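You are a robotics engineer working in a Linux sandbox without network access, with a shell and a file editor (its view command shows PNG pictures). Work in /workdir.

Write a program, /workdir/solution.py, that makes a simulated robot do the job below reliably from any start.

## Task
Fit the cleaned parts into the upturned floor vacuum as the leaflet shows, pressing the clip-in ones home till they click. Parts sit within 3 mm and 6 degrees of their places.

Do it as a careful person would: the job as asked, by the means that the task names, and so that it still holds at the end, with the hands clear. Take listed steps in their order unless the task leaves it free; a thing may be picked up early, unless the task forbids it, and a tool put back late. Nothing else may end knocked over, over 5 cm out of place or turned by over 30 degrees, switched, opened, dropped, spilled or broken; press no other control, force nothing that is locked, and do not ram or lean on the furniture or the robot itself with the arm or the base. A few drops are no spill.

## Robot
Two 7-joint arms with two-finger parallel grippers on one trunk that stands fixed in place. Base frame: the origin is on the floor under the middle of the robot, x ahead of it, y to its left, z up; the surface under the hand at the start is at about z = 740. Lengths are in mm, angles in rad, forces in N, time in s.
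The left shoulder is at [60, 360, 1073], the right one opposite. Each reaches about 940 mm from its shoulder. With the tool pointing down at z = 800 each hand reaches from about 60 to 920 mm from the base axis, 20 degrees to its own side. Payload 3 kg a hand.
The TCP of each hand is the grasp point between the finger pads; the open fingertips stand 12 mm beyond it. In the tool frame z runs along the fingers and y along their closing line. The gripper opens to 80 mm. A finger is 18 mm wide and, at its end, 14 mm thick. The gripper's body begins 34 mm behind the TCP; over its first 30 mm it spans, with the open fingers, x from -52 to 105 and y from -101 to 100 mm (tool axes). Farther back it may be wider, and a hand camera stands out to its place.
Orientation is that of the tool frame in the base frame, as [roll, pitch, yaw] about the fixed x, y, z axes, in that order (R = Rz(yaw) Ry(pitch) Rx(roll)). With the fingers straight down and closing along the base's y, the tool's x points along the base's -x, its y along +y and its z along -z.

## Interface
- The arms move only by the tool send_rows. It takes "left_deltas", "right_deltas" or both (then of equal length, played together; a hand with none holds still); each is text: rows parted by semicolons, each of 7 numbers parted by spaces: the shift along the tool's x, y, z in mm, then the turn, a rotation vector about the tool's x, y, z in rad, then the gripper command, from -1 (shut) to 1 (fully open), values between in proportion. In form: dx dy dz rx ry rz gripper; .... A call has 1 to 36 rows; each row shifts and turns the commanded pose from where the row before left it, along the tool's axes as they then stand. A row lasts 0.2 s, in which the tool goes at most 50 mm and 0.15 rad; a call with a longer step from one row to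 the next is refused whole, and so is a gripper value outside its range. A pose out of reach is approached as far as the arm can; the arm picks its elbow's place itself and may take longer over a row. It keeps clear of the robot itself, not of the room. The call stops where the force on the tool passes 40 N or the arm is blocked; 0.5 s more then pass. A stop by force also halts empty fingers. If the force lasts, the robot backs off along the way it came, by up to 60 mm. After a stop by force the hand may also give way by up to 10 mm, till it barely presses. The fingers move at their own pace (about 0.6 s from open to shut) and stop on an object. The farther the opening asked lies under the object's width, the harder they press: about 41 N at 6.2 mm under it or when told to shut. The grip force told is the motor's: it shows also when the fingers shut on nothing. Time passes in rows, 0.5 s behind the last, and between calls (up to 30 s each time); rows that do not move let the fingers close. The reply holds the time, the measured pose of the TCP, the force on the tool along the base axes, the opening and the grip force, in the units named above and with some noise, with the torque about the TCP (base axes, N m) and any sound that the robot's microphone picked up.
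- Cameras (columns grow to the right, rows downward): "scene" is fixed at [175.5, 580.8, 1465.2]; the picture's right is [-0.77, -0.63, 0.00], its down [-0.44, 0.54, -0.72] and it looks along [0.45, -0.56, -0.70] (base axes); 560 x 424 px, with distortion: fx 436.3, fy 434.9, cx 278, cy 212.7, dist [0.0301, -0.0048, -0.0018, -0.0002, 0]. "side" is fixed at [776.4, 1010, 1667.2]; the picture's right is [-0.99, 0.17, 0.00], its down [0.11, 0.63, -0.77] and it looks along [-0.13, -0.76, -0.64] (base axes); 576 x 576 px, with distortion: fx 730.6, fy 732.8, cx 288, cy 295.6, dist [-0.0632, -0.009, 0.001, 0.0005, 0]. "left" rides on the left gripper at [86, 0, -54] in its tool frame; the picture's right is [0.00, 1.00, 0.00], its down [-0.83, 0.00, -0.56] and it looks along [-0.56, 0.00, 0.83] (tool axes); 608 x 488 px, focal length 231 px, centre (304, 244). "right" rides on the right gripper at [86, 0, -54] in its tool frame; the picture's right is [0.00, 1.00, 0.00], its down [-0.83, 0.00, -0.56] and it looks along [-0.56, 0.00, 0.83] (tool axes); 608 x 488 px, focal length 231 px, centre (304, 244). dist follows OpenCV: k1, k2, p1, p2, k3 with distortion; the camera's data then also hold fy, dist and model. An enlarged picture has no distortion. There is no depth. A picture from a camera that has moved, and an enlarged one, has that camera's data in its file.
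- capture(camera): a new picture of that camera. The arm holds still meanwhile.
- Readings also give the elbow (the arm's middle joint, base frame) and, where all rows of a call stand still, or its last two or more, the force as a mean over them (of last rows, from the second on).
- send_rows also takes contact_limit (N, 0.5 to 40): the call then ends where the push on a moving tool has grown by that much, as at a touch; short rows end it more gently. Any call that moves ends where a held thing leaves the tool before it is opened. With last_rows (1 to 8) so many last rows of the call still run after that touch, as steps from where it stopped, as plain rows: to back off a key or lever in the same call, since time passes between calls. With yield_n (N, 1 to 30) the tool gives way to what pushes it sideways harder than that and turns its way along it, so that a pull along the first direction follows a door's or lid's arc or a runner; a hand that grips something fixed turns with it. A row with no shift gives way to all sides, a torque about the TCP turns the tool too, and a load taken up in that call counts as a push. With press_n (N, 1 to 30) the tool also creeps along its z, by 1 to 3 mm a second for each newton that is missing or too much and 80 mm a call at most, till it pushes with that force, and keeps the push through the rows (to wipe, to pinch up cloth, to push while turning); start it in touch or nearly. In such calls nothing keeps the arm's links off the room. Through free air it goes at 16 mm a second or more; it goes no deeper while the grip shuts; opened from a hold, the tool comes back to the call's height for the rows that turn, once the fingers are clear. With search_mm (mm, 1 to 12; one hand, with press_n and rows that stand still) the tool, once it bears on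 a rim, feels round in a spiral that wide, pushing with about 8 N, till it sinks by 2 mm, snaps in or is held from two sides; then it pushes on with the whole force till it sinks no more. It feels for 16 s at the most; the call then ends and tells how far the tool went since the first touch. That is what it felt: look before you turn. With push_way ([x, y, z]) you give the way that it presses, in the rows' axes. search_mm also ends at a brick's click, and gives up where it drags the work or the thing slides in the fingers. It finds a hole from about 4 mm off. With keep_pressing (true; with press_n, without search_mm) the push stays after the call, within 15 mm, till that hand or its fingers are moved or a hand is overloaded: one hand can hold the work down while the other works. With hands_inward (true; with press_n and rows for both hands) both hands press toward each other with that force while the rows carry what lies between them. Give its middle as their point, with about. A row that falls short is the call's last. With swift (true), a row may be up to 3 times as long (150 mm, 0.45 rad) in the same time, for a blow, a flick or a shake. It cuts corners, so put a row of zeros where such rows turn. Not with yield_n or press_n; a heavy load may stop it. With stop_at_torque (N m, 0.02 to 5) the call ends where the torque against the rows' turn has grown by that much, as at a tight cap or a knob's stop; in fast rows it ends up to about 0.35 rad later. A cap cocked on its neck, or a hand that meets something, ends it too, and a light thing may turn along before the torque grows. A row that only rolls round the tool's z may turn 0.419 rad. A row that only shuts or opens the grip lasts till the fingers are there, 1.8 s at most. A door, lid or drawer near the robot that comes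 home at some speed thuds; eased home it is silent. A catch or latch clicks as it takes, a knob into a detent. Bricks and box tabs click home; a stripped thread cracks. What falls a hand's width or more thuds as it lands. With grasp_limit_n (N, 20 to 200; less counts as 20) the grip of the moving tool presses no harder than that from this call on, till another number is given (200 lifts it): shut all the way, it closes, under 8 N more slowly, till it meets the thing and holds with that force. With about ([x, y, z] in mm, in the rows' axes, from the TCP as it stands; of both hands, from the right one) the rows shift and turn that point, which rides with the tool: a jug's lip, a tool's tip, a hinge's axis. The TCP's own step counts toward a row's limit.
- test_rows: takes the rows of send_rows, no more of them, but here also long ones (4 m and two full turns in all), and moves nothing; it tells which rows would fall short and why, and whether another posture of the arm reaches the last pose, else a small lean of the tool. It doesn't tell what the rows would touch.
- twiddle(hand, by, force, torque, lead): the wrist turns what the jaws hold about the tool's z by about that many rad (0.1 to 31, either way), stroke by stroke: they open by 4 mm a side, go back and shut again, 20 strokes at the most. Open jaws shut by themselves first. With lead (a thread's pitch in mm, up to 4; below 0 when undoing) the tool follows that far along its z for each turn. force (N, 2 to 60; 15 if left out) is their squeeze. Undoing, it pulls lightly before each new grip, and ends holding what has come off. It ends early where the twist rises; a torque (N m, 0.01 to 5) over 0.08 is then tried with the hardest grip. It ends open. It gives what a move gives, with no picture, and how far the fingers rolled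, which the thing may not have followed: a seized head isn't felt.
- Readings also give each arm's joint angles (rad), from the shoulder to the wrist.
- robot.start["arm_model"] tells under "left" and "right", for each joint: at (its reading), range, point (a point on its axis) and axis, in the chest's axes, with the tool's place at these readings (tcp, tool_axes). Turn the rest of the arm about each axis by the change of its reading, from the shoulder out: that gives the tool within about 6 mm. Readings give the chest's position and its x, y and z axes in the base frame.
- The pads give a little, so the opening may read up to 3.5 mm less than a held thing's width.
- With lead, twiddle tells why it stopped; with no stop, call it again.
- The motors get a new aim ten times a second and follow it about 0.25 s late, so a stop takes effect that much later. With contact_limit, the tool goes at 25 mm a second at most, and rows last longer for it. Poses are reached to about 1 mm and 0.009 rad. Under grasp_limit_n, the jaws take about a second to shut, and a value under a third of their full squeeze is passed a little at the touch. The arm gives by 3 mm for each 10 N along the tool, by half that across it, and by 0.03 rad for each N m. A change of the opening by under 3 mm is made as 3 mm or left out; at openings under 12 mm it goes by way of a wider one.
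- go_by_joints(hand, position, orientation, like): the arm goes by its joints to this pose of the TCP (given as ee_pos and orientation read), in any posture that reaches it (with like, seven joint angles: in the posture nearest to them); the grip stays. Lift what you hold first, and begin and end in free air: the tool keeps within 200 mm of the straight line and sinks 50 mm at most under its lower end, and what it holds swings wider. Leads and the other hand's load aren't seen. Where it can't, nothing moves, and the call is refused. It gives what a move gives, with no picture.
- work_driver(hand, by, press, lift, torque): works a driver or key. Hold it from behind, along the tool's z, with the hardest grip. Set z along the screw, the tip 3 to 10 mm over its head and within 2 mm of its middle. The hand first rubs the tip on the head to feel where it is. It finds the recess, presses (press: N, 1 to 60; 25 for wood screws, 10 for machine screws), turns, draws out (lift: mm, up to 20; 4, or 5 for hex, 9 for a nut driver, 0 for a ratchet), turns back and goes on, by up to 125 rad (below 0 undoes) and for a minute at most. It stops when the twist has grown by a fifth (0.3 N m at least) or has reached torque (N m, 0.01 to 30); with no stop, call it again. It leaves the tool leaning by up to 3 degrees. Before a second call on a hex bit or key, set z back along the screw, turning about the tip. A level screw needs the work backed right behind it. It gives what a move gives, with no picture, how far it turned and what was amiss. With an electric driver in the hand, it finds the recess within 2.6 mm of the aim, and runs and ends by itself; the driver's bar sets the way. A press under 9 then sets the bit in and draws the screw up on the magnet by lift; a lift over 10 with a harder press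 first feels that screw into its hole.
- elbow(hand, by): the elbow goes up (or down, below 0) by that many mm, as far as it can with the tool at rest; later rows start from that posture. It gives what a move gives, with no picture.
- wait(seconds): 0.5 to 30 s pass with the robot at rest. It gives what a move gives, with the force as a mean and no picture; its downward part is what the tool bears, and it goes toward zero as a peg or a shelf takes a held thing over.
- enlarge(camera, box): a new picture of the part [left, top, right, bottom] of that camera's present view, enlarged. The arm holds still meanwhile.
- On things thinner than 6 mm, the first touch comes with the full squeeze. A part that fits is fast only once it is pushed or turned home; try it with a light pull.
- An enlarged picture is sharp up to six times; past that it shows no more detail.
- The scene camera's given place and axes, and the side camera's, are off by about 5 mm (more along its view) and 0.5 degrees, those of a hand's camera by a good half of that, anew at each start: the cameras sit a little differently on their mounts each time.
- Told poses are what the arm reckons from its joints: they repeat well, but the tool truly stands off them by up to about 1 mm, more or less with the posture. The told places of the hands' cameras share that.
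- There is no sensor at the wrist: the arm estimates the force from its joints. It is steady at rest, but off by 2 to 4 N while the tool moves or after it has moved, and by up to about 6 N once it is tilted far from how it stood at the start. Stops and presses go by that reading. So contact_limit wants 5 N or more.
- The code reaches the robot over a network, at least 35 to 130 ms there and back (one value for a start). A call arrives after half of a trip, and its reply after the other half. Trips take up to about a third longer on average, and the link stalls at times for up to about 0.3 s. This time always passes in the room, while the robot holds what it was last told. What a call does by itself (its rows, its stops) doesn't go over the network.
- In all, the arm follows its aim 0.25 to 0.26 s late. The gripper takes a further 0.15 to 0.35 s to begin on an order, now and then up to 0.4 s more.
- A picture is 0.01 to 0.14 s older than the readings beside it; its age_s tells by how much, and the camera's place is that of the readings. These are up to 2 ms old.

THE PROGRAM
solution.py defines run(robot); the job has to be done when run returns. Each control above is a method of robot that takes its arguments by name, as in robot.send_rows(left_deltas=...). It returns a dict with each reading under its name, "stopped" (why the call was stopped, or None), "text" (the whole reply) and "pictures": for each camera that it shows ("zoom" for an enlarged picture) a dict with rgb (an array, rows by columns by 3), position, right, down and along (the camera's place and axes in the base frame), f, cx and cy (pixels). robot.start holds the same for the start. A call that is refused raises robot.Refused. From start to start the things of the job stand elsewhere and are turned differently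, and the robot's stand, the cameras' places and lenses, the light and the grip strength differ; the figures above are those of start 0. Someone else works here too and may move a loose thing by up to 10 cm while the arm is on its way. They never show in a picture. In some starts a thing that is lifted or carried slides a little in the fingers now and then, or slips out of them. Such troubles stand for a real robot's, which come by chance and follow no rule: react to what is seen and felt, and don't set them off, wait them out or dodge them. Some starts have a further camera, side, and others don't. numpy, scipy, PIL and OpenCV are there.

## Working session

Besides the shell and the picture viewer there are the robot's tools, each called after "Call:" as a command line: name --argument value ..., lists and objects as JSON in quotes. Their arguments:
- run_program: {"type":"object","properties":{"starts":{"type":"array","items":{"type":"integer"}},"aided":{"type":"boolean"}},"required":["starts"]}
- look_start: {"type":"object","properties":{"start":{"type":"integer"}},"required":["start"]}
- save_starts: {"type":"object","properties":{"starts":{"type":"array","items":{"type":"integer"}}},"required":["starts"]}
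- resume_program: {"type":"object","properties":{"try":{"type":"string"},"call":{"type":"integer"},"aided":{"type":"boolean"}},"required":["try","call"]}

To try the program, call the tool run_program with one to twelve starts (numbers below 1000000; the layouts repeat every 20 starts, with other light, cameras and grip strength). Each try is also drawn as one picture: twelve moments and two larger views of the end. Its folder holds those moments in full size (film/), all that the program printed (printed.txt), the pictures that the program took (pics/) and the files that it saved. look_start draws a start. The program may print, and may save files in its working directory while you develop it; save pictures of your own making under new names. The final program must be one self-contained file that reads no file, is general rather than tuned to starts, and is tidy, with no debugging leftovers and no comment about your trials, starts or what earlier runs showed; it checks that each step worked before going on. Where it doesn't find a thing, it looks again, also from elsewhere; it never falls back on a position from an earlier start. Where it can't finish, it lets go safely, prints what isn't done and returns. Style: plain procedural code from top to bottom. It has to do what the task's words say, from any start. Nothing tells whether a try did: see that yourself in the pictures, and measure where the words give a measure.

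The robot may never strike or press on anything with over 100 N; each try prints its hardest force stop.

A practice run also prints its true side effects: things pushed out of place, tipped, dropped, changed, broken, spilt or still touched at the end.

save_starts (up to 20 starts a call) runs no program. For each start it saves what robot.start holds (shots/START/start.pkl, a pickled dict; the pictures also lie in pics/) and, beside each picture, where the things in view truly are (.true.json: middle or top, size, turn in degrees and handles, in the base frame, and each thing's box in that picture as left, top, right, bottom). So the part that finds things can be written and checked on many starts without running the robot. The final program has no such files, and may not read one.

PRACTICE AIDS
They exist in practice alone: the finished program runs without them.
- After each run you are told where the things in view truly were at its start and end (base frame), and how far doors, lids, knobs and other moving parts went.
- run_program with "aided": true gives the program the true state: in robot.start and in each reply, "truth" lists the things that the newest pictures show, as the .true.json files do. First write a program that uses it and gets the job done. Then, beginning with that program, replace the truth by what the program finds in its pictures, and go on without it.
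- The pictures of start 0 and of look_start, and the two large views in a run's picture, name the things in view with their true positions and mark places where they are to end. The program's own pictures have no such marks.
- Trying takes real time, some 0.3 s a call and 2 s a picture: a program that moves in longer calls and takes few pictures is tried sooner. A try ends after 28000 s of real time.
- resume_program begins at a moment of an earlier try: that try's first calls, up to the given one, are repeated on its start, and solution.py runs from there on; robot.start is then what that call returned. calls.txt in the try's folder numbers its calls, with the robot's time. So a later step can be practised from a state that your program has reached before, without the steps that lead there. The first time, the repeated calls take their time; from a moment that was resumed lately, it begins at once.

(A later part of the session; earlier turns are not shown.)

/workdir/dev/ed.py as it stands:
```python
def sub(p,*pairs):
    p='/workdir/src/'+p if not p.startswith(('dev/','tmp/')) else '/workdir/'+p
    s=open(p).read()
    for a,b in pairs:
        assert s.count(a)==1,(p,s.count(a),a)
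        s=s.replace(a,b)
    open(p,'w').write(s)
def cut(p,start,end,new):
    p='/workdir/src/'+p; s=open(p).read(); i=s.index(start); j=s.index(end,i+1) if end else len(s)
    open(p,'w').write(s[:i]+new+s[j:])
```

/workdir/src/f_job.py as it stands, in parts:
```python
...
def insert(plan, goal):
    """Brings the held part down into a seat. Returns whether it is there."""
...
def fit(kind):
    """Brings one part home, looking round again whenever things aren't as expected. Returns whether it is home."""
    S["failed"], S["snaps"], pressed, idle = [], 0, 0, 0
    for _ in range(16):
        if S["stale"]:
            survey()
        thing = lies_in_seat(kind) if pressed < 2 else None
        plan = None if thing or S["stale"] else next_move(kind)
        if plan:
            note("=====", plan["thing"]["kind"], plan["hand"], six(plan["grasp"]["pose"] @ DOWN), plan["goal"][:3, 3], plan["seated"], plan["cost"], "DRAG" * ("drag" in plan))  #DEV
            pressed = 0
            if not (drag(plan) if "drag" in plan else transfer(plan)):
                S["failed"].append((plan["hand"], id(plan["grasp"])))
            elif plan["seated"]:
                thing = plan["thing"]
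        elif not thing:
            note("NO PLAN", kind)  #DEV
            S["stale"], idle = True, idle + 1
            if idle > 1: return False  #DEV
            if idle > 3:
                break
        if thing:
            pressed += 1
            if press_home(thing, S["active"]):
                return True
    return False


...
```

View /workdir/runs/027_start156/film.png

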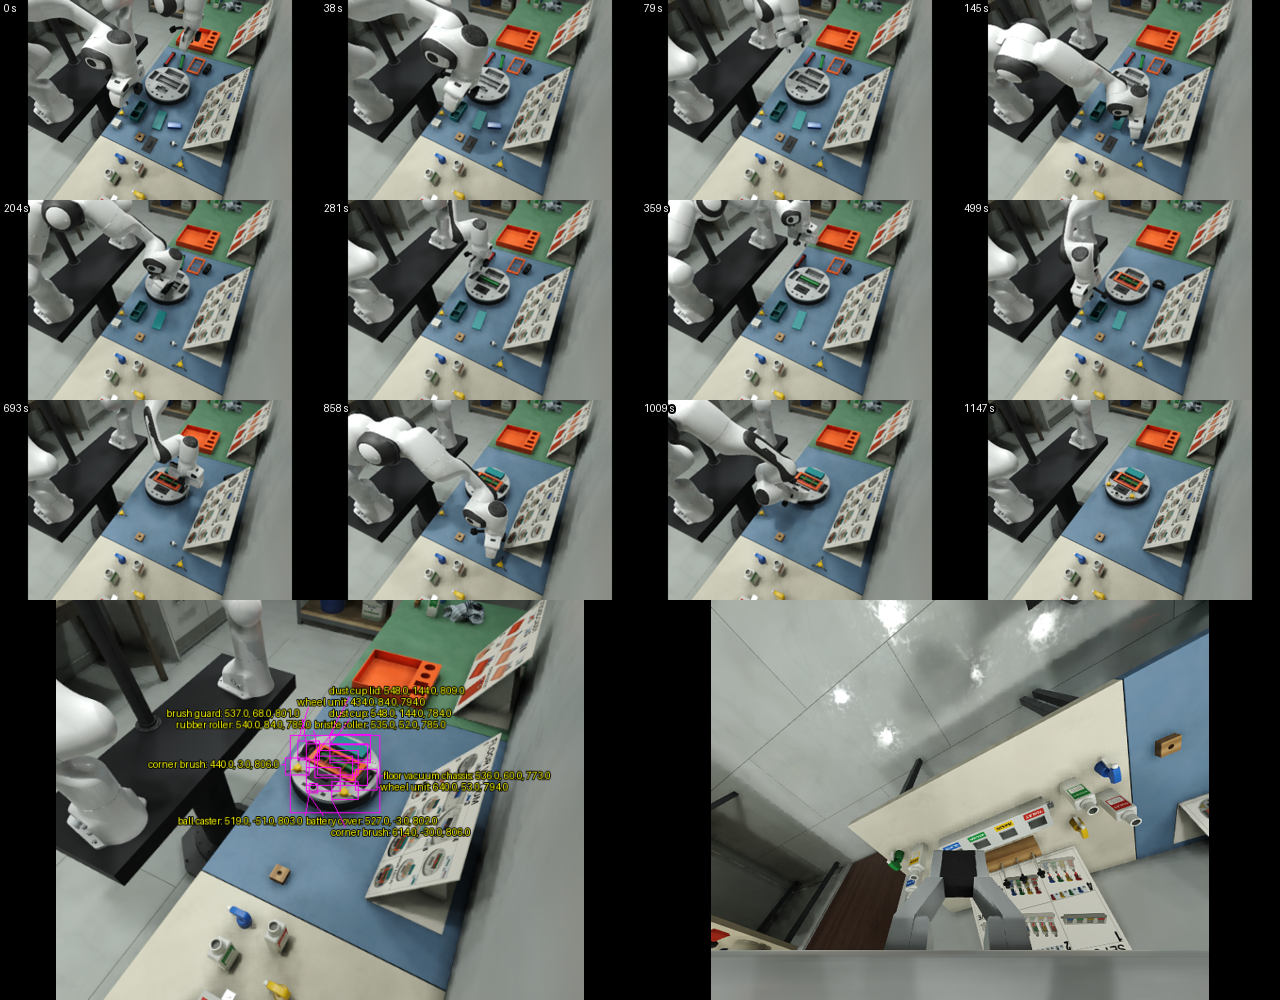

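```bash
cd /workdir && cp solution.py tmp/final_027.py && rm -rf tmp/src_w7 && cp -r src tmp/src_w7; cat src/b_vision.py; cat dev/hooks.py dev/drop.py
```

```text
# ---------------------------------------------------------------- pictures

HUES = {"blue": (138, 20, 0.5), "teal": (179, 16, 0.25), "green": (214, 17, 0.5), "yellow": (279, 22, 0.5),
        "orange": (326, 18, 0.45), "red": (357, 15, 0.45)}
MAT_CHROMA = np.array([-0.24, 0.20])


def ramp(value, low, high):
    return np.clip((value - low) / (high - low), 0, 1)


def log_colour(rgb):
    """Chroma (log red/green, log blue/green) and log brightness."""
    log = np.log(cv2.GaussianBlur(rgb.astype(np.float32), (0, 0), 0.8) + 4)
    return log[..., [0, 2]] - log[..., 1:2], log.mean(axis=2)


def colour_maps(chroma, light):
    """How surely each pixel has each colour; light is the log brightness over the mat's."""
    strength = np.linalg.norm(chroma, axis=2)
    hue = np.degrees(np.arctan2(chroma[..., 1], chroma[..., 0]))
    maps = {name: ramp(strength, least - 0.1, least + 0.1) * ramp(abs((hue - mid + 180) % 360 - 180), span + 5, span - 5)
            for name, (mid, span, least) in HUES.items()}
    plain = ramp(strength, 0.22, 0.12)
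    maps["black"] = np.maximum(plain * ramp(light, 0.05, -0.3), ramp(strength, 0.5, 0.3) * ramp(light, -1.2, -1.7))
    maps["white"] = plain * ramp(light, -0.5, 0.1) * ramp(chroma[..., 1], -0.125, -0.055)
    maps["steel"] = plain
    maps["mat"] = ramp(np.linalg.norm(chroma - MAT_CHROMA, axis=2), 0.18, 0.1)
    return {name: np.round(255 * image).astype(np.uint8) for name, image in maps.items()}


def share_of(view, colour):
    return view["colours"][colour] / np.float32(255)


def make_view(picture, hand, gap):
    """A picture with its colours sorted out; the mat sets the white balance, or till then the gripper's grey body."""
    chroma, light = log_colour(picture["rgb"])
    cast, level = S["balance"].get(hand) or (np.median(chroma[-30:], axis=(0, 1)), 4.55)
    mat = np.linalg.norm(chroma - cast - MAT_CHROMA, axis=2) < 0.12
    if mat.mean() > 0.08:
        if hand not in S["balance"]:
            cast = np.median(chroma[mat], axis=0) - MAT_CHROMA
        level = np.percentile(light[mat], 60)
        S["balance"][hand] = cast, level
    told = shift(*picture["position"])
    told[:3, :3] = Rotation.from_matrix(np.c_[picture["right"], picture["down"], picture["along"]]).as_matrix()
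    tool = S["offset"][hand] @ told @ inverse(CAMERA_ON_TOOL) @ shift(z=S["longer"][hand])
    chroma, light = chroma - np.float32(cast), light - np.float32(level)
    view = {"rgb": picture["rgb"], "chroma": chroma, "light": light, "colours": colour_maps(chroma, light),
            "hand": hand, "tool": tool, "told": told, "f": picture["f"], "centre": np.array([picture["cx"], picture["cy"]]) - 0.5}
    view["open"] = cv2.erode(1 - silhouette(view, hand_pieces(tool, gap)), np.ones((7, 7)), borderValue=0)
    return view


def camera_of(view):
    return S["offset"][view["hand"]] @ view["told"] @ S["mount"][view["hand"]]


def project(view, points, camera=None):
    seen = apply(inverse(camera_of(view) if camera is None else camera), points)
    return seen[..., :2] / np.maximum(seen[..., 2:], 5) * view["f"] + view["centre"]


def pixels_per_mm(view, point):
    return view["f"] / max(apply(inverse(camera_of(view)), point)[2], 20)


def sample(image, pixels, outside=0):
    pixels = pixels.astype(np.float32)
    return cv2.remap(image, pixels[..., 0], pixels[..., 1], cv2.INTER_LINEAR, borderValue=outside)


def fill(image, pixels, value):
    hull = cv2.convexHull(np.round(np.clip(pixels, -5000, 5000) * 8).astype(np.int32))
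    cv2.fillConvexPoly(image, hull, value, shift=3)


def silhouette(view, pieces):
    mask = np.zeros(view["rgb"].shape[:2], np.uint8)
    for piece in pieces:
        fill(mask, project(view, piece), 1)
    return mask


def hand_pieces(tool, gap):
    pieces = [block(0, 0, 46, 210, -100, -33)]
    for side in (-1, 1):
        pieces += [block(0, side * (gap / 2 + 7), 20, 15, -11, 12),
                   np.vstack([block(0, side * (gap / 2 + 9), 21, 14, -11, -10),
                              block(0, side * (gap / 2 + 17), 24, 21, -38, -25)])]
    return [apply(tool, piece) for piece in pieces]


def open_pixels(view, hiding=()):
    """1 where neither the hand itself nor one of the given convex pieces covers the picture."""
    return view["open"] & cv2.erode(1 - silhouette(view, hiding), np.ones((5, 5))) if len(hiding) else view["open"]


def under_deck(view, points):
    """Whether the chassis' deck hides each point from the camera."""
    eye, points = (apply(inverse(S["chassis"]), p) for p in (camera_of(view)[:3, 3], points))
    x, y, _ = np.moveaxis(eye + (points - eye) * (eye[2] + 2) / np.maximum(eye[2] - points[..., 2:], 1), -1, 0)
    hidden = (points[..., 2] < -3) & (np.hypot(x, y) < CHASSIS_RADIUS)
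    for middle_x, middle_y, length, width, _, floor in POCKETS:
        hidden &= (abs(x - middle_x) > length / 2) | (abs(y - middle_y) > width / 2) | (floor > -10)
    return hidden


def pieces_at(kind, pose):
    return [apply(pose, corners) for _, corners in SHAPES[kind]]


# ---------------------------------------------------------------- fitting outlines to edges

def part_outline(view, kind, pose):
    """Points on a part's silhouette (in its own frame), their outward normals in the picture and their colours."""
    shape = SHAPES[kind]
    drawn = [project(view, corners).astype(np.float32) for corners in pieces_at(kind, pose)]
    spacing = max(3.0, 1.2 * pixels_per_mm(view, pose[:3, 3]))
    points, normals, colours = [], [], []
    for index, ((colour, corners), pixels) in enumerate(zip(shape, drawn)):
        a = cv2.convexHull(pixels, returnPoints=False)[:, 0]
        b = np.roll(a, -1)
        lengths = np.linalg.norm(pixels[b] - pixels[a], axis=1) + 1e-6
        ends = np.cumsum(lengths)
        run = np.arange(spacing / 2, ends[-1], max(spacing, ends[-1] / 400))
        i = np.searchsorted(ends, run)
        rest = ((ends[i] - run) / lengths[i])[:, None]
        way = (pixels[b[i]] - pixels[a[i]]) / lengths[i, None]
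        normal = np.c_[way[:, 1], -way[:, 0]]
        normal *= np.sign(np.sum((pixels[a[i]] - pixels.mean(axis=0)) * normal, axis=1))[:, None]
        spot = corners[a[i]] * rest + corners[b[i]] * (1 - rest)
        free = np.ones(view["rgb"].shape[:2], np.uint8)
        for other in drawn[:index] + drawn[index + 1:]:
            fill(free, other, 0)
        at = project(view, apply(pose, spot))
        if len(at):
            keep = (sample(free, np.stack([at, at + 3 * normal])).min(axis=0) > 0) & ~under_deck(view, apply(pose, spot))
            points += list(spot[keep])
            normals += list(normal[keep])
            colours += [colour] * int(np.sum(keep))
    return np.reshape(points, (-1, 3)), np.reshape(normals, (-1, 2)), np.array(colours)


def chassis_edges():
    """Points on the deck's rim and on its pockets' edges, with the way off the deck at each."""
    around = np.radians(np.arange(0, 360, 2.5))
    radial = np.c_[np.cos(around), np.sin(around), 0 * around]
    points, ways = [radial * CHASSIS_RADIUS, radial[::9] * 5.6 + [0, -113, 0]], [radial, -radial[::9]]
    for x, y, length, width, z, _ in POCKETS:
        for side in (-1, 1):
            for across, reach, span in (([1, 0, 0], length, width), ([0, 1, 0], width, length)):
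                along = np.outer(np.arange(3 - span / 2, span / 2 - 2, 4), [across[1], across[0], 0])
                points.append([x, y, z] + side * reach / 2 * np.array(across) + along)
                ways.append(np.tile(-side * np.array(across), (len(along), 1)))
    points, ways = np.vstack(points), np.vstack(ways)
    notch = (abs(points[:, 0]) < 17) & (abs(abs(points[:, 1] + 64) - 16) < 1)
    return points[~notch], ways[~notch]


def chassis_outline(view, pose):
    points, ways = chassis_edges()
    at = project(view, apply(pose, points))
    along = project(view, apply(pose, points + 0.1 * np.cross(ways, [0, 0, 1]))) - at
    normals = np.c_[along[:, 1], -along[:, 0]] / (np.linalg.norm(along, axis=1)[:, None] + 1e-9)
    normals *= np.sign(np.sum((project(view, apply(pose, points + 0.1 * ways)) - at) * normals, axis=1))[:, None]
    return points, normals, np.full(len(points), "deck")


def find_edges(view, pixels, normals, colours, reach, band):
    """Along each normal, the offset (px) of the edge where the point's colour ends, and how clear it is."""
    steps = np.arange(-reach - band - 2, reach + band + 2.1, 0.5)
    line = pixels[:, None] + steps[:, None] * normals[:, None]
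    sideways = np.c_[-normals[:, 1], normals[:, 0]][:, None]
    rgb = view["rgb"].astype(np.float32)
    profile = sum(sample(rgb, line + k * sideways) for k in (-1.5, 0, 1.5)) / 3
    slope = 2 * gaussian_filter1d(profile, 1.6, axis=1, order=1) / np.sqrt(profile.mean(axis=2, keepdims=True) + 20)
    if colours[0] == "deck":
        steep, fits = -slope.mean(axis=2), 1.0
    else:
        member = np.zeros(line.shape[:2], np.float32)
        for colour in set(colours):
            member[colours == colour] = sample(share_of(view, colour), line[colours == colour])
        member = gaussian_filter1d(member, band, axis=1)
        fits = np.clip(np.roll(member, int(2 * band), axis=1) - np.roll(member, -int(2 * band), axis=1), 0, 1)
        fits += np.where(np.isin(colours, ("white", "steel")), 0.4, 0.15)[:, None]
        steep = np.linalg.norm(slope, axis=2) / np.sqrt(3)
    peak = (steep >= np.roll(steep, 1, axis=1)) & (steep > np.roll(steep, -1, axis=1)) & (abs(steps) <= reach)
    clear = peak * np.clip(steep, 0, None) / (abs(steep) + 0.6) * fits
    rows = np.arange(len(pixels))
    best = np.clip(np.argmax(clear * np.exp(-(steps / reach) ** 2), axis=1), 1, len(steps) - 2)
    before, top, after = (steep[rows, best + k] for k in (-1, 0, 1))
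    between = np.clip((before - after) / np.minimum(before - 2 * top + after, -1e-6), -1, 1) / 4
    return steps[best] + between, clear[rows, best]


def outline_of(kind):
    return chassis_outline if kind == "chassis" else lambda view, pose: part_outline(view, kind, pose)


def traced_outline(view, kind, pose):
    """A held part's outline just as this view shows it, in the tool's frame, for later views to be compared with."""
    points, normals, colours = part_outline(view, kind, pose)
    points, camera = apply(pose, points), camera_of(view)
    pixels, scale = project(view, points), pixels_per_mm(view, points.mean(axis=0))
    offsets, clear = find_edges(view, pixels, normals, colours, max(2.0, 1.5 * scale), max(1.5, 0.6 * scale))
    points += (offsets * apply(inverse(camera), points)[:, 2] / view["f"])[:, None] * (normals @ camera[:3, :2].T)
    keep = (clear > 0.2) & (sample(view["open"], pixels[None])[0] > 0)
    return apply(inverse(view["tool"]), points[keep]), normals[keep], colours[keep]


def fit_outline(views, outline, place, slack, reaches, hiding=()):
    """Finds the numbers q for which a thing's outline best lies on the edges in the views.

    place(q, view) gives the thing's pose and the camera's; slack says how far each number may stray from 0.
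    Returns q, the share of the outline that has found an edge, and that share in the direction of q where it is least."""
    slack = np.r_[slack, 0.3]  # the last number lets the outline grow or shrink a little
    q = np.zeros(len(slack))
    masks = [open_pixels(view, hiding) for view in views]
    for reach in reaches:
        marks = []
        for view, mask in zip(views, masks):
            pose, camera = place(q[:-1], view)
            points, normals, colours = outline(view, pose)
            if len(points) < 12:
                continue
            pixels = project(view, apply(pose, points), camera)
            seen = sample(mask, pixels[None])[0] > 0
            if seen.sum() < 12:
                continue
            scale = pixels_per_mm(view, apply(pose, points[seen]).mean(axis=0))
            offsets, clear = find_edges(view, pixels[seen], normals[seen], colours[seen],
                                        max(2.0, reach * scale), max(1.5, 0.6 * scale))
            marks.append((view, points[seen], normals[seen], pixels[seen] + offsets[:, None] * normals[seen], scale, clear))
        if not marks:
            return q[:-1], 0.0, 0.0

        def misses(numbers):
            rows = []
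            for view, points, normals, edge, scale, _ in marks:
                pose, camera = place(numbers[:-1], view)
                rows.append(np.sum((project(view, apply(pose, points), camera) - edge) * normals, axis=1) / scale)
            return np.concatenate(rows) + numbers[-1]

        clear = np.concatenate([mark[5] for mark in marks])
        grain = np.concatenate([np.full(len(mark[5]), 1 / mark[4]) for mark in marks])
        spread = np.maximum(reach / 4, 0.35 * grain)
        for _ in range(4):
            miss = misses(q)
            jacobian = np.stack([(misses(q + 0.01 * unit) - miss) / 0.01 for unit in np.eye(len(q))], axis=1)
            weight = clear / (1 + (miss / spread) ** 2) / (spread + 0.3) ** 2 / 4
            normal = jacobian.T @ (weight[:, None] * jacobian) + np.diag(slack ** -2)
            q = q - np.linalg.solve(normal, jacobian.T @ (weight * miss) + q / slack ** 2)
    found = (abs(misses(q)) < 0.5 + 0.6 * grain) & (clear > 0.15)
    got, wanted = (rows.T @ rows + np.diag(4 * slack ** -2) for rows in (jacobian[found], jacobian))
    S['grown'] = q[-1]  #DEV
    return q[:-1], float(found.mean()), float(np.linalg.eigvals(np.linalg.solve(wanted, got)).real.min())


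def fit_pose(views, kind, pose, slack, reaches, hiding=()):
    """Refines a pose; slack is for shifts along and turns about the base's axes through the thing's middle."""
    middle = pose[:3, 3] if kind == "chassis" else np.vstack(pieces_at(kind, pose)).mean(axis=0)

    def moved(q):
        return shift(*middle) @ nudge(q) @ shift(*-middle) @ pose

    q, *supports = fit_outline(views, outline_of(kind), lambda q, view: (moved(q), camera_of(view)), slack, reaches, hiding)
    return moved(q), *supports


# ---------------------------------------------------------------- DEV hooks
import pickle as _pickle, time as _time, re as _re, json as _json
_REC=[]; _N=[0]; _T0=_time.time()
_LOG=[]; _J=[]
def note(*a):
    if len(a)==1 and isinstance(a[0],str) and not a[0]: return
    line=' '.join(str(x) for x in [f"[{_N[0]} t{S['now']['time_s']:.0f}]", *[(str(np.round(x,1).tolist()).replace(' ','').replace('-0.0','0').replace('.0,',',') if isinstance(x,np.ndarray) else round(float(x),2) if isinstance(x,(float,np.floating)) else x) for x in a]])
    _LOG.append(line)
    if 'robot' not in S or not hasattr(S['robot'],'send_rows'): print(line)
def six(T):
    return np.r_[T[:3,3], np.degrees(Rotation.from_matrix(T[:3,:3]).as_rotvec())]
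_STD=('stopped','text','time_s','chest position','chest axes','pictures','truth')
def trace(control, arguments, reply):
    _N[0]+=1
    if control!='test_rows' and 'left_ee_pos' in reply: _J.append((_N[0],control,{k:v for k,v in reply.items() if _re.search('ee_pos|orientation|joint|elbow|gap|time_s',k)}))
    extra={k:v for k,v in reply.items() if k not in _STD and not _re.match(r'(left|right)_(ee_pos|orientation|ft_force|ft_torque|finger_gap|grasp_force|joint angles|elbow)$',k)}
    extra={k:v for k,v in extra.items() if not _re.search('mean force|joints allow|stopped in|stops so far',k)}
    if control in('capture','enlarge'): 
        if 'truth' in reply: S['truth']=reply['truth']
        return
    opts={k:v for k,v in arguments.items() if not k.endswith('_deltas')}
    hand=[h for h in HANDS if h+'_deltas' in arguments]
    if control=='test_rows':
        if 'fall short' in reply['text']: note('   test_rows:',reply['text'][:230].replace('\n',' | '))
        return
    if reply.get('stopped') or extra:
        h=hand[0] if hand else S['active']
        note('   ',opts,(reply.get('stopped') or '').replace('the force on the tool changed by as much as was asked','TOUCH').split('; the commanded')[0],extra,'p',np.array(reply[h+'_ee_pos']),'F',np.array(reply[h+'_ft_force']),'gap',reply[h+'_finger_gap'])
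def record(picture, hand, tool, gap):
    ok,buf=cv2.imencode('.png',picture['rgb'])
    _REC.append(dict({k:v for k,v in picture.items() if k!='rgb'},png=buf,hand=hand,tool=tool,gap=gap,call=_N[0],truth=S.get('truth'),
        state=_pickle.dumps({k:S.get(k) for k in ('mount','longer','bias','offset','balance','chassis','table','things','opening','active')})))
def dump():
    _pickle.dump(_REC,open('views.pkl','wb')); _pickle.dump(_J,open('joints.pkl','wb'))
    _pickle.dump({k:v for k,v in S.items() if k not in('robot','now','views','clear')},open('state.pkl','wb'))
    note('real seconds',_time.time()-_T0)
    open('log.txt','w').write('\n'.join(_LOG)+'\n')
    print('calls',_N[0],'t',round(S['now']['time_s']),'real',round(_time.time()-_T0),'MB',__import__('resource').getrusage(0).ru_maxrss//1024,'surveys',S['surveys'],{k:sum(k in l for l in _LOG) for k in ('=====','LOST','pick failed','felt','SLID','pushed clip','NO PLAN','NOT HOME','DRAG','again','MISSING','] out of reach','thud','leant','REFUSED','BY JOINTS','FLIPPED','passed its limit') if any(k in l for l in _LOG)})
NAMES={'battery pack':'battery','battery cover':'cover','rubber roller':'rubber roller','bristle roller':'bristle roller','brush guard':'guard','dust cup':'cup','pleated filter':'filter','dust cup lid':'lid','wheel unit':'wheel','corner brush':'brush','ball caster':'caster','floor vacuum chassis':'chassis'}
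MID={'battery':(0,0,10.3),'cover':(0,0,7),'rubber roller':(0,0,14),'bristle roller':(0,0,14),'guard':(0,0,6),'cup':(0,0,22),'filter':(0,0,17.5),'lid':(0,0,6.5),'wheel':(0,0,30),'brush':(8.5,0,8),'caster':(0,0,17.5),'chassis':(0,0,33-58)}
def tposes(T):
    return [(NAMES[t['name']],shift(*t['centre'])@turn('z',t['yaw'])@turn('y',t['tilt'])@shift(*(-np.array(MID[NAMES[t['name']]])))) for t in T if t['name'] in NAMES]
def describe(t):
    if 'pose' not in t: return ''
    k=t['kind']; p=t['pose']; m=middle_of(k,p); s=f"at {m.round().astype(int).tolist()} tilt {np.degrees(np.arccos(np.clip(p[2,2],-1,1))):.0f}"
    for u in S.get('truth') or []:
        if NAMES.get(u['name'])==k and (np.linalg.norm(m-u['centre'])<100 or k not in('wheel','brush')): s+=f" TRUE {[round(x) for x in u['centre']]} tilt {u['tilt']}"
    return s
def resume(robot, name, n):
    d='/workdir/runs/'+name
    R=_pickle.load(open(d+'/views.pkl','rb')); S.update(_pickle.load(open(d+'/state.pkl','rb')))
    S.update(robot=robot, now=robot.start, stale=False, failed=[], snaps=0); S.setdefault('last',{}); S.setdefault('longer',dict.fromkeys(HANDS,0.)); S.setdefault('bias',dict.fromkeys(HANDS,np.zeros(3)))
    if 'lens' not in S:
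        S['lens']={}
        for h in HANDS:
            r=next(r for r in R if r['hand']==h); v=make_view(dict(r,rgb=cv2.imdecode(r['png'],1)),h,r['tool'],80)
            S['lens'][h]={"f": v["f"], "centre": v["centre"], "size": np.array(v["rgb"].shape[1::-1]),"on_tool": inverse(r['tool']) @ v["told"]}
    r=min(R,key=lambda r:abs(r['call']-n)); S.update(_pickle.loads(r['state'])); S['active']=r['hand']; _N[0]=n
    S['opening']={h:(0. if S['now'][h+'_grasp_force']>10 else gap_of(h)) for h in HANDS}
def steps_from(k):
    while k<len(STEPS) and fit(STEPS[k][0]): k+=1
    park(S['active']); print('done',k)
_run=run
def run(robot):
    import builtins, traceback
    global _LOG
    try: _run(robot)
    except Exception: print(traceback.format_exc())
    finally: dump()
# dev only: lets parts fall in mid-carry, to practise the recovery
_travel=travel; _dropped=set(); _rng=[None]
def travel(hand, goal, maps=None, load=None):
    n=sum('seat' in t for t in S['things'])
    if _rng[0] is None: _rng[0]=np.random.default_rng(int(abs(S['robot'].start['left_ee_pos'][1])*10)+DROP_SEED)
    if load is not None and n not in _dropped and n in DROP_STEPS:
        _dropped.add(n)
        way=way_to(hand,[],goal,maps,load)
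        if way:
            rows=rows_along(hand,way)
            i=int(_rng[0].integers(2,max(3,int(len(rows)*DROP_FAR))))
            def text(rows,grip): return ';'.join(' '.join(f'{v:.5f}' for v in (*r,grip)) for r in rows)
            g=min(1,(gap_of(hand)+14)/40-1)
            call('send_rows',**{hand+'_deltas':text(rows[:i][-30:],-1)+';'+text((rows+[np.zeros(6)]*3)[i:i+3],g)})
            call('wait',seconds=0.5); set_opening(hand,0); call('wait',seconds=1)
            look(hand)
            note('DROPPED',STEPS[n][0],'at',tool_of(hand)[:3,3])
            return False
    return _travel(hand,goal,maps,load)
DROP_SEED=0; DROP_FAR=0.6; DROP_STEPS=range(13)
```

```bash
cd /workdir && ls runs | sed 's/_.*//' | uniq -c | tr '\n' ' '; echo; for f in runs/0{1[2-9],2[0-5]}_*/log.txt; do if ! grep -q DROPPED $f; then n=$(grep -c "LOST" $f); if [ $n -gt 0 ]; then echo "== $f"; grep -A6 "LOST" $f | grep -E "LOST|again|=====" | cut -c1-170 | head -6; fi; fi; done
```

```text
      2 009       1 010      10 011       4 012       2 016       4 017       4 018       6 019       1 020       1 021       8 022       1 023       6 024      10 025       4 026       6 027 
== runs/016_start42/log.txt
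[598 t881] LOST wheel 18.3 [630.7,-166.9,866.4]
[640 t927] ===== wheel right [-8,0,24,-127.3,0,127.3] [618,-73.7,755.5] False 22.88
== runs/017_start70/log.txt
[177 t246] LOST rubber roller 23.8 [445.6,239.7,779.0]
[220 t290] ===== rubber roller left [-1.8,0,23.4,-23.5,0,178.5] [514,-9.2,771.8] True 6.04
== runs/017_start73/log.txt
[84 t139] LOST battery 4.7 [737.5,-191.8,837.5]
[128 t214] ===== battery right [0,0,23,0,0,-90.0] [475.4,89.5,774.8] True 6.4
[142 t234] LOST battery 25.4 [721.2,-180.9,839.5]
[186 t311] ===== battery right [0,0,23,0,0,0.0] [475.3,89.6,774.8] True 4.39
== runs/017_start78/log.txt
[487 t743] LOST caster 0.0 [549.4,365.4,815.9]
== runs/022_start112/log.txt
[561 t796] LOST wheel [697.7,371.6,853.8]
[577 t814] again wheel 4 [(0.77, False), (0.56, True), (0.55, True)] at [700, 377, 756] tilt 90
[579 t814] ===== wheel left [-8,0,24,0,-33,0.0] [618,352,740.6] False 13.1 
[724 t1036] LOST brush [594.9,-142.2,847.8]
[736 t1054] again brush 4 [(0.78, False), (0.63, True), (0.63, True)] at [602, -182, 749] tilt 0
[738 t1054] ===== brush right [6.5,0,15.5,0,0,0.0] [454.1,-0.5,798.6] True 0.65 
== runs/022_start115/log.txt
[489 t709] LOST wheel [497.1,234.3,852.9]
[501 t728] again wheel 4 [(0.84, False), (0.7, True), (0.14, True)] at [499, 243, 756] tilt 90
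[503 t728] ===== wheel left [-8,0,24,-80.3,0,161.1] [680,268,740.8] False 12.72 
== runs/022_start158/log.txt
[209 t313] LOST rubber roller [566.2,287.6,840.8]
[221 t331] again rubber roller 4 [(0.82, False), (0.62, True), (0.6, True)] at [537, 352, 755] tilt 0
[223 t331] ===== rubber roller left [69.5,0,28,0,0,0.0] [613.9,141,771.9] True 9.9 
== runs/024_start126/log.txt
[640 t926] LOST caster [396.8,-164.2,845.7]
[659 t955] again caster 4 [(0.66, False), (0.03, True), (0.02, True)] at [387, -182, 752] tilt 90
[661 t955] ===== caster right [-5.5,0,26,-85.9,0,158.2] [478.1,95.1,785.8] True 3.15 
== runs/024_start130/log.txt
[660 t908] LOST caster [339.4,-373.7,838.6]
== runs/025_start143/log.txt
[468 t814] LOST wheel [350.3,-119,855.9]
== runs/025_start148/log.txt
[522 t882] LOST wheel [478.7,219.4,866.9]
[537 t911] again wheel 4 [(0.88, False), (0.76, True), (0.24, False)] at [560, 226, 757] tilt 90
[539 t911] ===== wheel left [-8,0,24,-85.9,0,158.2] [436,218,741.8] False 12.59 
== runs/025_start149/log.txt
[401 t686] LOST wheel [684.8,422.5,866.2]
[416 t714] again wheel 4 [(0.86, False), (0.73, True), (0.18, False)] at [690, 422, 755] tilt 90
[418 t714] ===== wheel left [-8,0,24,-80.3,0,161.1] [634,444,740.4] False 16.94 
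```

```bash
cd /workdir && ls runs/027_start151 && grep -c . runs/027_start151/calls.txt && for d in runs/027_*; do echo $d; grep -i -E "left the tool|slip|thud|refus" $d/calls.txt | cut -c1-220 | head -5; done; sed -n 100,104p runs/027_start151/calls.txt | cut -c1-300
```

```text
calls.txt
film
film.png
pics
printed.txt
solution.py
870
runs/027_start150
runs/027_start151
runs/027_start152
runs/027_start154
runs/027_start155
runs/027_start156
100 152.7 s elbow
101 152.8 s capture
102 152.9 s test_rows
103 155.3 s send_rows
104 155.3 s capture
```

```bash
cd /workdir && python3 - <<'E'
import sys; sys.path.insert(0,'dev')
from ed import sub
sub('f_job.py',("            if idle > 1: return False  #DEV\n",""))
E
python3 dev/build.py; free -m | head -2
```

```text
1819 lines
               total        used        free      shared  buff/cache   available
Mem:            3984         343        3582          13         295        3641
```

Call:
run_program --starts '[157,159,160,161,162,163]'

```text
start 157: the program ran to its end; ended at 1124 s after 742 calls; force stops 0; side effects: none; picture: runs/028_start157/film.png
truly, at the start (base frame, mm): floor vacuum chassis middle [687.0, 24.0, 773.0], turned -88.0 degrees; bristle roller middle [499.0, 265.0, 754.0], turned 81.0 degrees; rubber roller middle [568.0, 272.0, 754.0], turned 95.0 degrees; battery pack middle [674.0, -374.0, 751.0], turned 0.0 degrees; dust cup middle [476.0, -172.0, 762.0], turned -125.0 degrees; pleated filter middle [480.0, -362.0, 757.0], turned -138.0 degrees; brush guard middle [695.0, 291.0, 746.0], turned -78.0 degrees; wheel unit middle [820.0, 343.0, 755.0], turned 57.0 degrees; wheel unit middle [705.0, 446.0, 755.0], turned -71.0 degrees; battery cover middle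 [722.0, -306.0, 747.0], turned -1.0 degrees; ball caster middle [486.0, -40.0, 752.0], turned 144.0 degrees; corner brush middle [678.0, -187.0, 748.0], turned 103.0 degrees; corner brush middle [893.0, -268.0, 748.0], turned -26.0 degrees; dust cup lid middle [585.0, -194.0, 746.0], turned -87.0 degrees; caster stand middle [599.0, -305.0, 749.0], turned -90.0 degrees; trigger head middle [577.0, -445.0, 772.0], turned 0.0 degrees
truly, at the end (base frame, mm): floor vacuum chassis middle [687.0, 24.0, 773.0], turned -88.0 degrees; bristle roller middle [679.0, 24.0, 785.0], turned 92.0 degrees; rubber roller middle [711.0, 24.0, 785.0], turned 92.0 degrees; battery pack middle [623.0, 22.0, 784.0], turned 92.0 degrees; dust cup middle [772.0, 27.0, 784.0], turned -88.0 degrees; pleated filter middle [773.0, -8.0, 783.0], turned 92.0 degrees; brush guard middle [695.0, 24.0, 801.0], turned -88.0 degrees; wheel unit middle [698.0, -80.0, 794.0], turned -88.0 degrees; wheel unit middle [691.0, 128.0, 794.0], turned 92.0 degrees; battery cover middle [623.0, 22.0, 802.0], turned 92.0 degrees; ball caster middle [574.0, 20.0, 803.0], turned -96.0 degrees; corner brush middle [618.0, -56.0, 806.0], turned 32.0 degrees; corner brush middle [613.0, 108.0, 806.0], turned 32.0 degrees; dust cup lid middle [772.0, 27.0, 809.0], turned -88.0 degrees
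All parts are fitted.
calls 742 t 1124 real 1354 MB 337 surveys 2 {'=====': 18, 'LOST': 2, 'felt': 1, 'SLID': 2, 'again': 1}

start 159: the program ran to its end; ended at 1309 s after 961 calls; force stops 0; side effects: none; picture: runs/028_start159/film.png
truly, at the start (base frame, mm): floor vacuum chassis middle [585.0, 142.0, 773.0], turned -86.0 degrees; bristle roller middle [422.0, 395.0, 754.0], turned -90.0 degrees; rubber roller middle [487.0, 433.0, 754.0], turned -75.0 degrees; battery pack middle [373.0, 46.0, 750.0], turned 19.0 degrees; dust cup middle [425.0, -96.0, 762.0], turned -81.0 degrees; pleated filter middle [379.0, -228.0, 757.0], turned 2.0 degrees; brush guard middle [658.0, 475.0, 746.0], turned -6.0 degrees; wheel unit middle [608.0, 361.0, 755.0], turned -65.0 degrees; wheel unit middle [350.0, 335.0, 755.0], turned -86.0 degrees; battery cover middle [578.0, -228.0, 747.0], turned -73.0 degrees; ball caster middle [336.0, -149.0, 752.0], turned -101.0 degrees; corner brush middle [796.0, -138.0, 748.0], turned -119.0 degrees; corner brush middle [772.0, -259.0, 748.0], turned 117.0 degrees; dust cup lid middle [574.0, -95.0, 746.0], turned -80.0 degrees; caster stand middle [499.0, -205.0, 749.0], turned -90.0 degrees; red label bottle middle [579.0, -350.0, 800.0], turned -90.0 degrees
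truly, at the end (base frame, mm): floor vacuum chassis middle [585.0, 142.0, 773.0], turned -86.0 degrees; bristle roller middle [577.0, 141.0, 785.0], turned 94.0 degrees; rubber roller middle [610.0, 143.0, 785.0], turned -86.0 degrees; battery pack middle [522.0, 138.0, 784.0], turned 93.0 degrees; dust cup middle [670.0, 147.0, 784.0], turned -86.0 degrees; pleated filter middle [672.0, 112.0, 783.0], turned 94.0 degrees; brush guard middle [593.0, 143.0, 801.0], turned -86.0 degrees; wheel unit middle [586.0, 246.0, 794.0], turned -86.0 degrees; wheel unit middle [600.0, 39.0, 794.0], turned 93.0 degrees; battery cover middle [521.0, 138.0, 802.0], turned 94.0 degrees; ball caster middle [472.0, 135.0, 804.0], turned -158.0 degrees; corner brush middle [796.0, -138.0, 748.0], turned -119.0 degrees; corner brush middle [772.0, -259.0, 748.0], turned 117.0 degrees; dust cup lid middle [670.0, 147.0, 809.0], turned -86.0 degrees
Not fitted: caster, brush, brush
calls 961 t 1309 real 1582 MB 443 surveys 5 {'=====': 16, 'felt': 2, 'NO PLAN': 4, 'NOT HOME': 1, 'again': 6, 'MISSING': 4, '] out of reach': 1, 'FLIPPED': 2}

start 160: the program ran to its end; ended at 968 s after 635 calls; force stops 1, the hardest at 40 N; side effects: none; picture: runs/028_start160/film.png
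truly, at the start (base frame, mm): floor vacuum chassis middle [650.0, -17.0, 773.0], turned -88.0 degrees; bristle roller middle [521.0, 329.0, 754.0], turned -116.0 degrees; rubber roller middle [448.0, -6.0, 754.0], turned -97.0 degrees; battery pack middle [666.0, -227.0, 750.0], turned -119.0 degrees; dust cup middle [553.0, -235.0, 762.0], turned 68.0 degrees; pleated filter middle [498.0, -427.0, 757.0], turned 80.0 degrees; brush guard middle [680.0, 235.0, 746.0], turned -80.0 degrees; wheel unit middle [511.0, 195.0, 755.0], turned -24.0 degrees; wheel unit middle [795.0, 328.0, 755.0], turned -30.0 degrees; battery cover middle [687.0, -348.0, 747.0], turned -75.0 degrees; ball caster middle [462.0, -351.0, 752.0], turned -58.0 degrees; corner brush middle [770.0, -225.0, 748.0], turned -66.0 degrees; corner brush middle [833.0, -360.0, 748.0], turned -94.0 degrees; dust cup lid middle [459.0, -182.0, 746.0], turned -94.0 degrees; caster stand middle [599.0, -355.0, 749.0], turned -90.0 degrees; trigger head middle [577.0, -495.0, 772.0], turned 0.0 degrees
truly, at the end (base frame, mm): floor vacuum chassis middle [650.0, -17.0, 773.0], turned -88.0 degrees; bristle roller middle [643.0, -18.0, 785.0], turned -88.0 degrees; rubber roller middle [675.0, -16.0, 785.0], turned -89.0 degrees; battery pack middle [587.0, -19.0, 784.0], turned -89.0 degrees; dust cup middle [735.0, -14.0, 784.0], turned -88.0 degrees; pleated filter middle [735.0, -49.0, 783.0], turned -88.0 degrees; brush guard middle [658.0, -17.0, 801.0], turned -89.0 degrees; wheel unit middle [656.0, 87.0, 794.0], turned 91.0 degrees; wheel unit middle [661.0, -121.0, 794.0], turned -88.0 degrees; battery cover middle [586.0, -19.0, 802.0], turned 92.0 degrees; ball caster middle [537.0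, -20.0, 803.0], turned 151.0 degrees; corner brush middle [567.0, -97.0, 806.0], turned 150.0 degrees; corner brush middle [570.0, 55.0, 806.0], turned -89.0 degrees; dust cup lid middle [735.0, -14.0, 809.0], turned -88.0 degrees
All parts are fitted.
calls 635 t 968 real 1224 MB 303 surveys 1 {'=====': 16, 'felt': 1, 'passed its limit': 1}

start 161: the program ran to its end; ended at 1141 s after 767 calls; force stops 0; side effects: none; picture: runs/028_start161/film.png
truly, at the start (base frame, mm): floor vacuum chassis middle [522.0, 166.0, 773.0], turned -91.0 degrees; bristle roller middle [315.0, 171.0, 754.0], turned -97.0 degrees; rubber roller middle [362.0, 347.0, 754.0], turned -169.0 degrees; battery pack middle [539.0, -31.0, 750.0], turned -87.0 degrees; dust cup middle [371.0, -77.0, 762.0], turned -91.0 degrees; pleated filter middle [305.0, -166.0, 757.0], turned 174.0 degrees; brush guard middle [478.0, 440.0, 746.0], turned 178.0 degrees; wheel unit middle [632.0, 422.0, 755.0], turned -67.0 degrees; wheel unit middle [337.0, 438.0, 755.0], turned -30.0 degrees; battery cover middle [543.0, -215.0, 747.0], turned -95.0 degrees; ball caster middle [292.0, -81.0, 752.0], turned 113.0 degrees; corner brush middle [632.0, -33.0, 748.0], turned -62.0 degrees; corner brush middle [719.0, -188.0, 748.0], turned 123.0 degrees; dust cup lid middle [463.0, -62.0, 746.0], turned -96.0 degrees; red label bottle middle [529.0, -350.0, 800.0], turned -90.0 degrees; caster stand middle [449.0, -205.0, 749.0], turned -90.0 degrees
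truly, at the end (base frame, mm): floor vacuum chassis middle [522.0, 166.0, 773.0], turned -91.0 degrees; bristle roller middle [514.0, 167.0, 785.0], turned -92.0 degrees; rubber roller middle [547.0, 165.0, 785.0], turned 88.0 degrees; battery pack middle [459.0, 168.0, 784.0], turned -91.0 degrees; dust cup middle [608.0, 163.0, 784.0], turned -91.0 degrees; pleated filter middle [607.0, 129.0, 783.0], turned -91.0 degrees; brush guard middle [530.0, 166.0, 801.0], turned 89.0 degrees; wheel unit middle [533.0, 270.0, 794.0], turned 89.0 degrees; wheel unit middle [528.0, 62.0, 794.0], turned -91.0 degrees; battery cover middle [458.0, 167.0, 802.0], turned -91.0 degrees; ball caster middle [410.0, 169.0, 803.0], turned -167.0 degrees; corner brush middle [439.0, 254.0, 806.0], turned 148.0 degrees; corner brush middle [450.0, 90.0, 806.0], turned 29.0 degrees; dust cup lid middle [608.0, 163.0, 809.0], turned -91.0 degrees
All parts are fitted.
calls 767 t 1140 real 1455 MB 342 surveys 1 {'=====': 19, 'LOST': 1, 'felt': 1, 'again': 1}

start 162: the program ran to its end; ended at 1095 s after 781 calls; force stops 1, the hardest at 40 N; side effects: none; picture: runs/028_start162/film.png
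truly, at the start (base frame, mm): floor vacuum chassis middle [555.0, 117.0, 773.0], turned -89.0 degrees; bristle roller middle [337.0, 111.0, 754.0], turned -101.0 degrees; rubber roller middle [407.0, 364.0, 754.0], turned -97.0 degrees; battery pack middle [459.0, -319.0, 751.0], turned -173.0 degrees; dust cup middle [424.0, -135.0, 762.0], turned -90.0 degrees; pleated filter middle [520.0, -193.0, 757.0], turned 104.0 degrees; brush guard middle [550.0, 362.0, 746.0], turned -108.0 degrees; wheel unit middle [655.0, 387.0, 770.0], turned -10.0 degrees; wheel unit middle [711.0, 476.0, 755.0], turned -122.0 degrees; battery cover middle [608.0, -242.0, 747.0], turned -43.0 degrees; ball caster middle [515.0, -117.0, 752.0], turned 88.0 degrees; corner brush middle [356.0, -27.0, 748.0], turned 96.0 degrees; corner brush middle [792.0, -187.0, 748.0], turned -119.0 degrees; dust cup lid middle [345.0, -186.0, 746.0], turned 95.0 degrees; leaflet middle [823.0, 177.0, 873.0], turned -85.0 degrees; red label bottle middle [579.0, -400.0, 800.0], turned -90.0 degrees
truly, at the end (base frame, mm): floor vacuum chassis middle [555.0, 117.0, 773.0], turned -89.0 degrees; bristle roller middle [548.0, 117.0, 785.0], turned -89.0 degrees; rubber roller middle [580.0, 118.0, 785.0], turned -89.0 degrees; battery pack middle [491.0, 115.0, 784.0], turned 92.0 degrees; dust cup middle [641.0, 118.0, 784.0], turned -89.0 degrees; pleated filter middle [641.0, 83.0, 783.0], turned -90.0 degrees; brush guard middle [563.0, 117.0, 801.0], turned 91.0 degrees; wheel unit middle [562.0, 221.0, 794.0], turned 91.0 degrees; wheel unit middle [565.0, 13.0, 794.0], turned -89.0 degrees; battery cover middle [491.0, 116.0, 802.0], turned -89.0 degrees; ball caster middle [442.0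, 115.0, 803.0], turned -90.0 degrees; corner brush middle [472.0, 37.0, 806.0], turned 151.0 degrees; corner brush middle [476.0, 189.0, 806.0], turned -90.0 degrees; dust cup lid middle [641.0, 118.0, 809.0], turned -89.0 degrees
All parts are fitted.
calls 781 t 1095 real 1362 MB 348 surveys 2 {'=====': 19, 'LOST': 2, 'pick failed': 1, 'felt': 1, 'SLID': 2, 'DRAG': 1, 'again': 2, 'passed its limit': 1}

start 163: the program ran to its end; ended at 1379 s after 900 calls; force stops 1, the hardest at 40 N; side effects: none; picture: runs/028_start163/film.png
truly, at the start (base frame, mm): floor vacuum chassis middle [416.0, 87.0, 773.0], turned 0.0 degrees; bristle roller middle [339.0, 393.0, 754.0], turned 130.0 degrees; rubber roller middle [444.0, 379.0, 754.0], turned -87.0 degrees; battery pack middle [607.0, 7.0, 750.0], turned -1.0 degrees; dust cup middle [380.0, -169.0, 762.0], turned -90.0 degrees; pleated filter middle [318.0, -118.0, 757.0], turned 6.0 degrees; brush guard middle [524.0, 365.0, 746.0], turned -90.0 degrees; wheel unit middle [612.0, 161.0, 755.0], turned -78.0 degrees; wheel unit middle [625.0, 293.0, 755.0], turned -25.0 degrees; battery cover middle [548.0, -236.0, 747.0], turned -81.0 degrees; ball caster middle [460.0, -311.0, 752.0], turned 145.0 degrees; corner brush middle [619.0, -104.0, 748.0], turned -70.0 degrees; corner brush middle [740.0, -239.0, 748.0], turned -150.0 degrees; dust cup lid middle [452.0, -131.0, 746.0], turned -92.0 degrees; caster stand middle [449.0, -255.0, 749.0], turned -90.0 degrees; red label bottle middle [529.0, -400.0, 800.0], turned -90.0 degrees
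truly, at the end (base frame, mm): floor vacuum chassis middle [415.0, 89.0, 773.0], turned 0.0 degrees; bristle roller middle [416.0, 81.0, 785.0], turned -180.0 degrees; rubber roller middle [416.0, 113.0, 785.0], turned 0.0 degrees; battery pack middle [416.0, 25.0, 784.0], turned 0.0 degrees; dust cup middle [415.0, 174.0, 784.0], turned 1.0 degrees; pleated filter middle [449.0, 174.0, 783.0], turned 0.0 degrees; brush guard middle [415.0, 97.0, 801.0], turned 0.0 degrees; wheel unit middle [519.0, 98.0, 794.0], turned 0.0 degrees; wheel unit middle [311.0, 96.0, 794.0], turned -180.0 degrees; battery cover middle [416.0, 25.0, 802.0], turned 0.0 degrees; ball caster middle [416.0, -24.0, 803.0], turned -153.0 degrees; corner brush middle [494.0, 19.0, 806.0], turned 119.0 degrees; corner brush middle [342.0, 10.0, 806.0], turned 0.0 degrees; dust cup lid middle [415.0, 174.0, 809.0], turned 1.0 degrees
All parts are fitted.
calls 900 t 1379 real 1684 MB 363 surveys 2 {'=====': 22, 'LOST': 3, 'pick failed': 2, 'felt': 3, 'SLID': 1, 'again': 5, 'thud': 1, 'passed its limit': 1}
```

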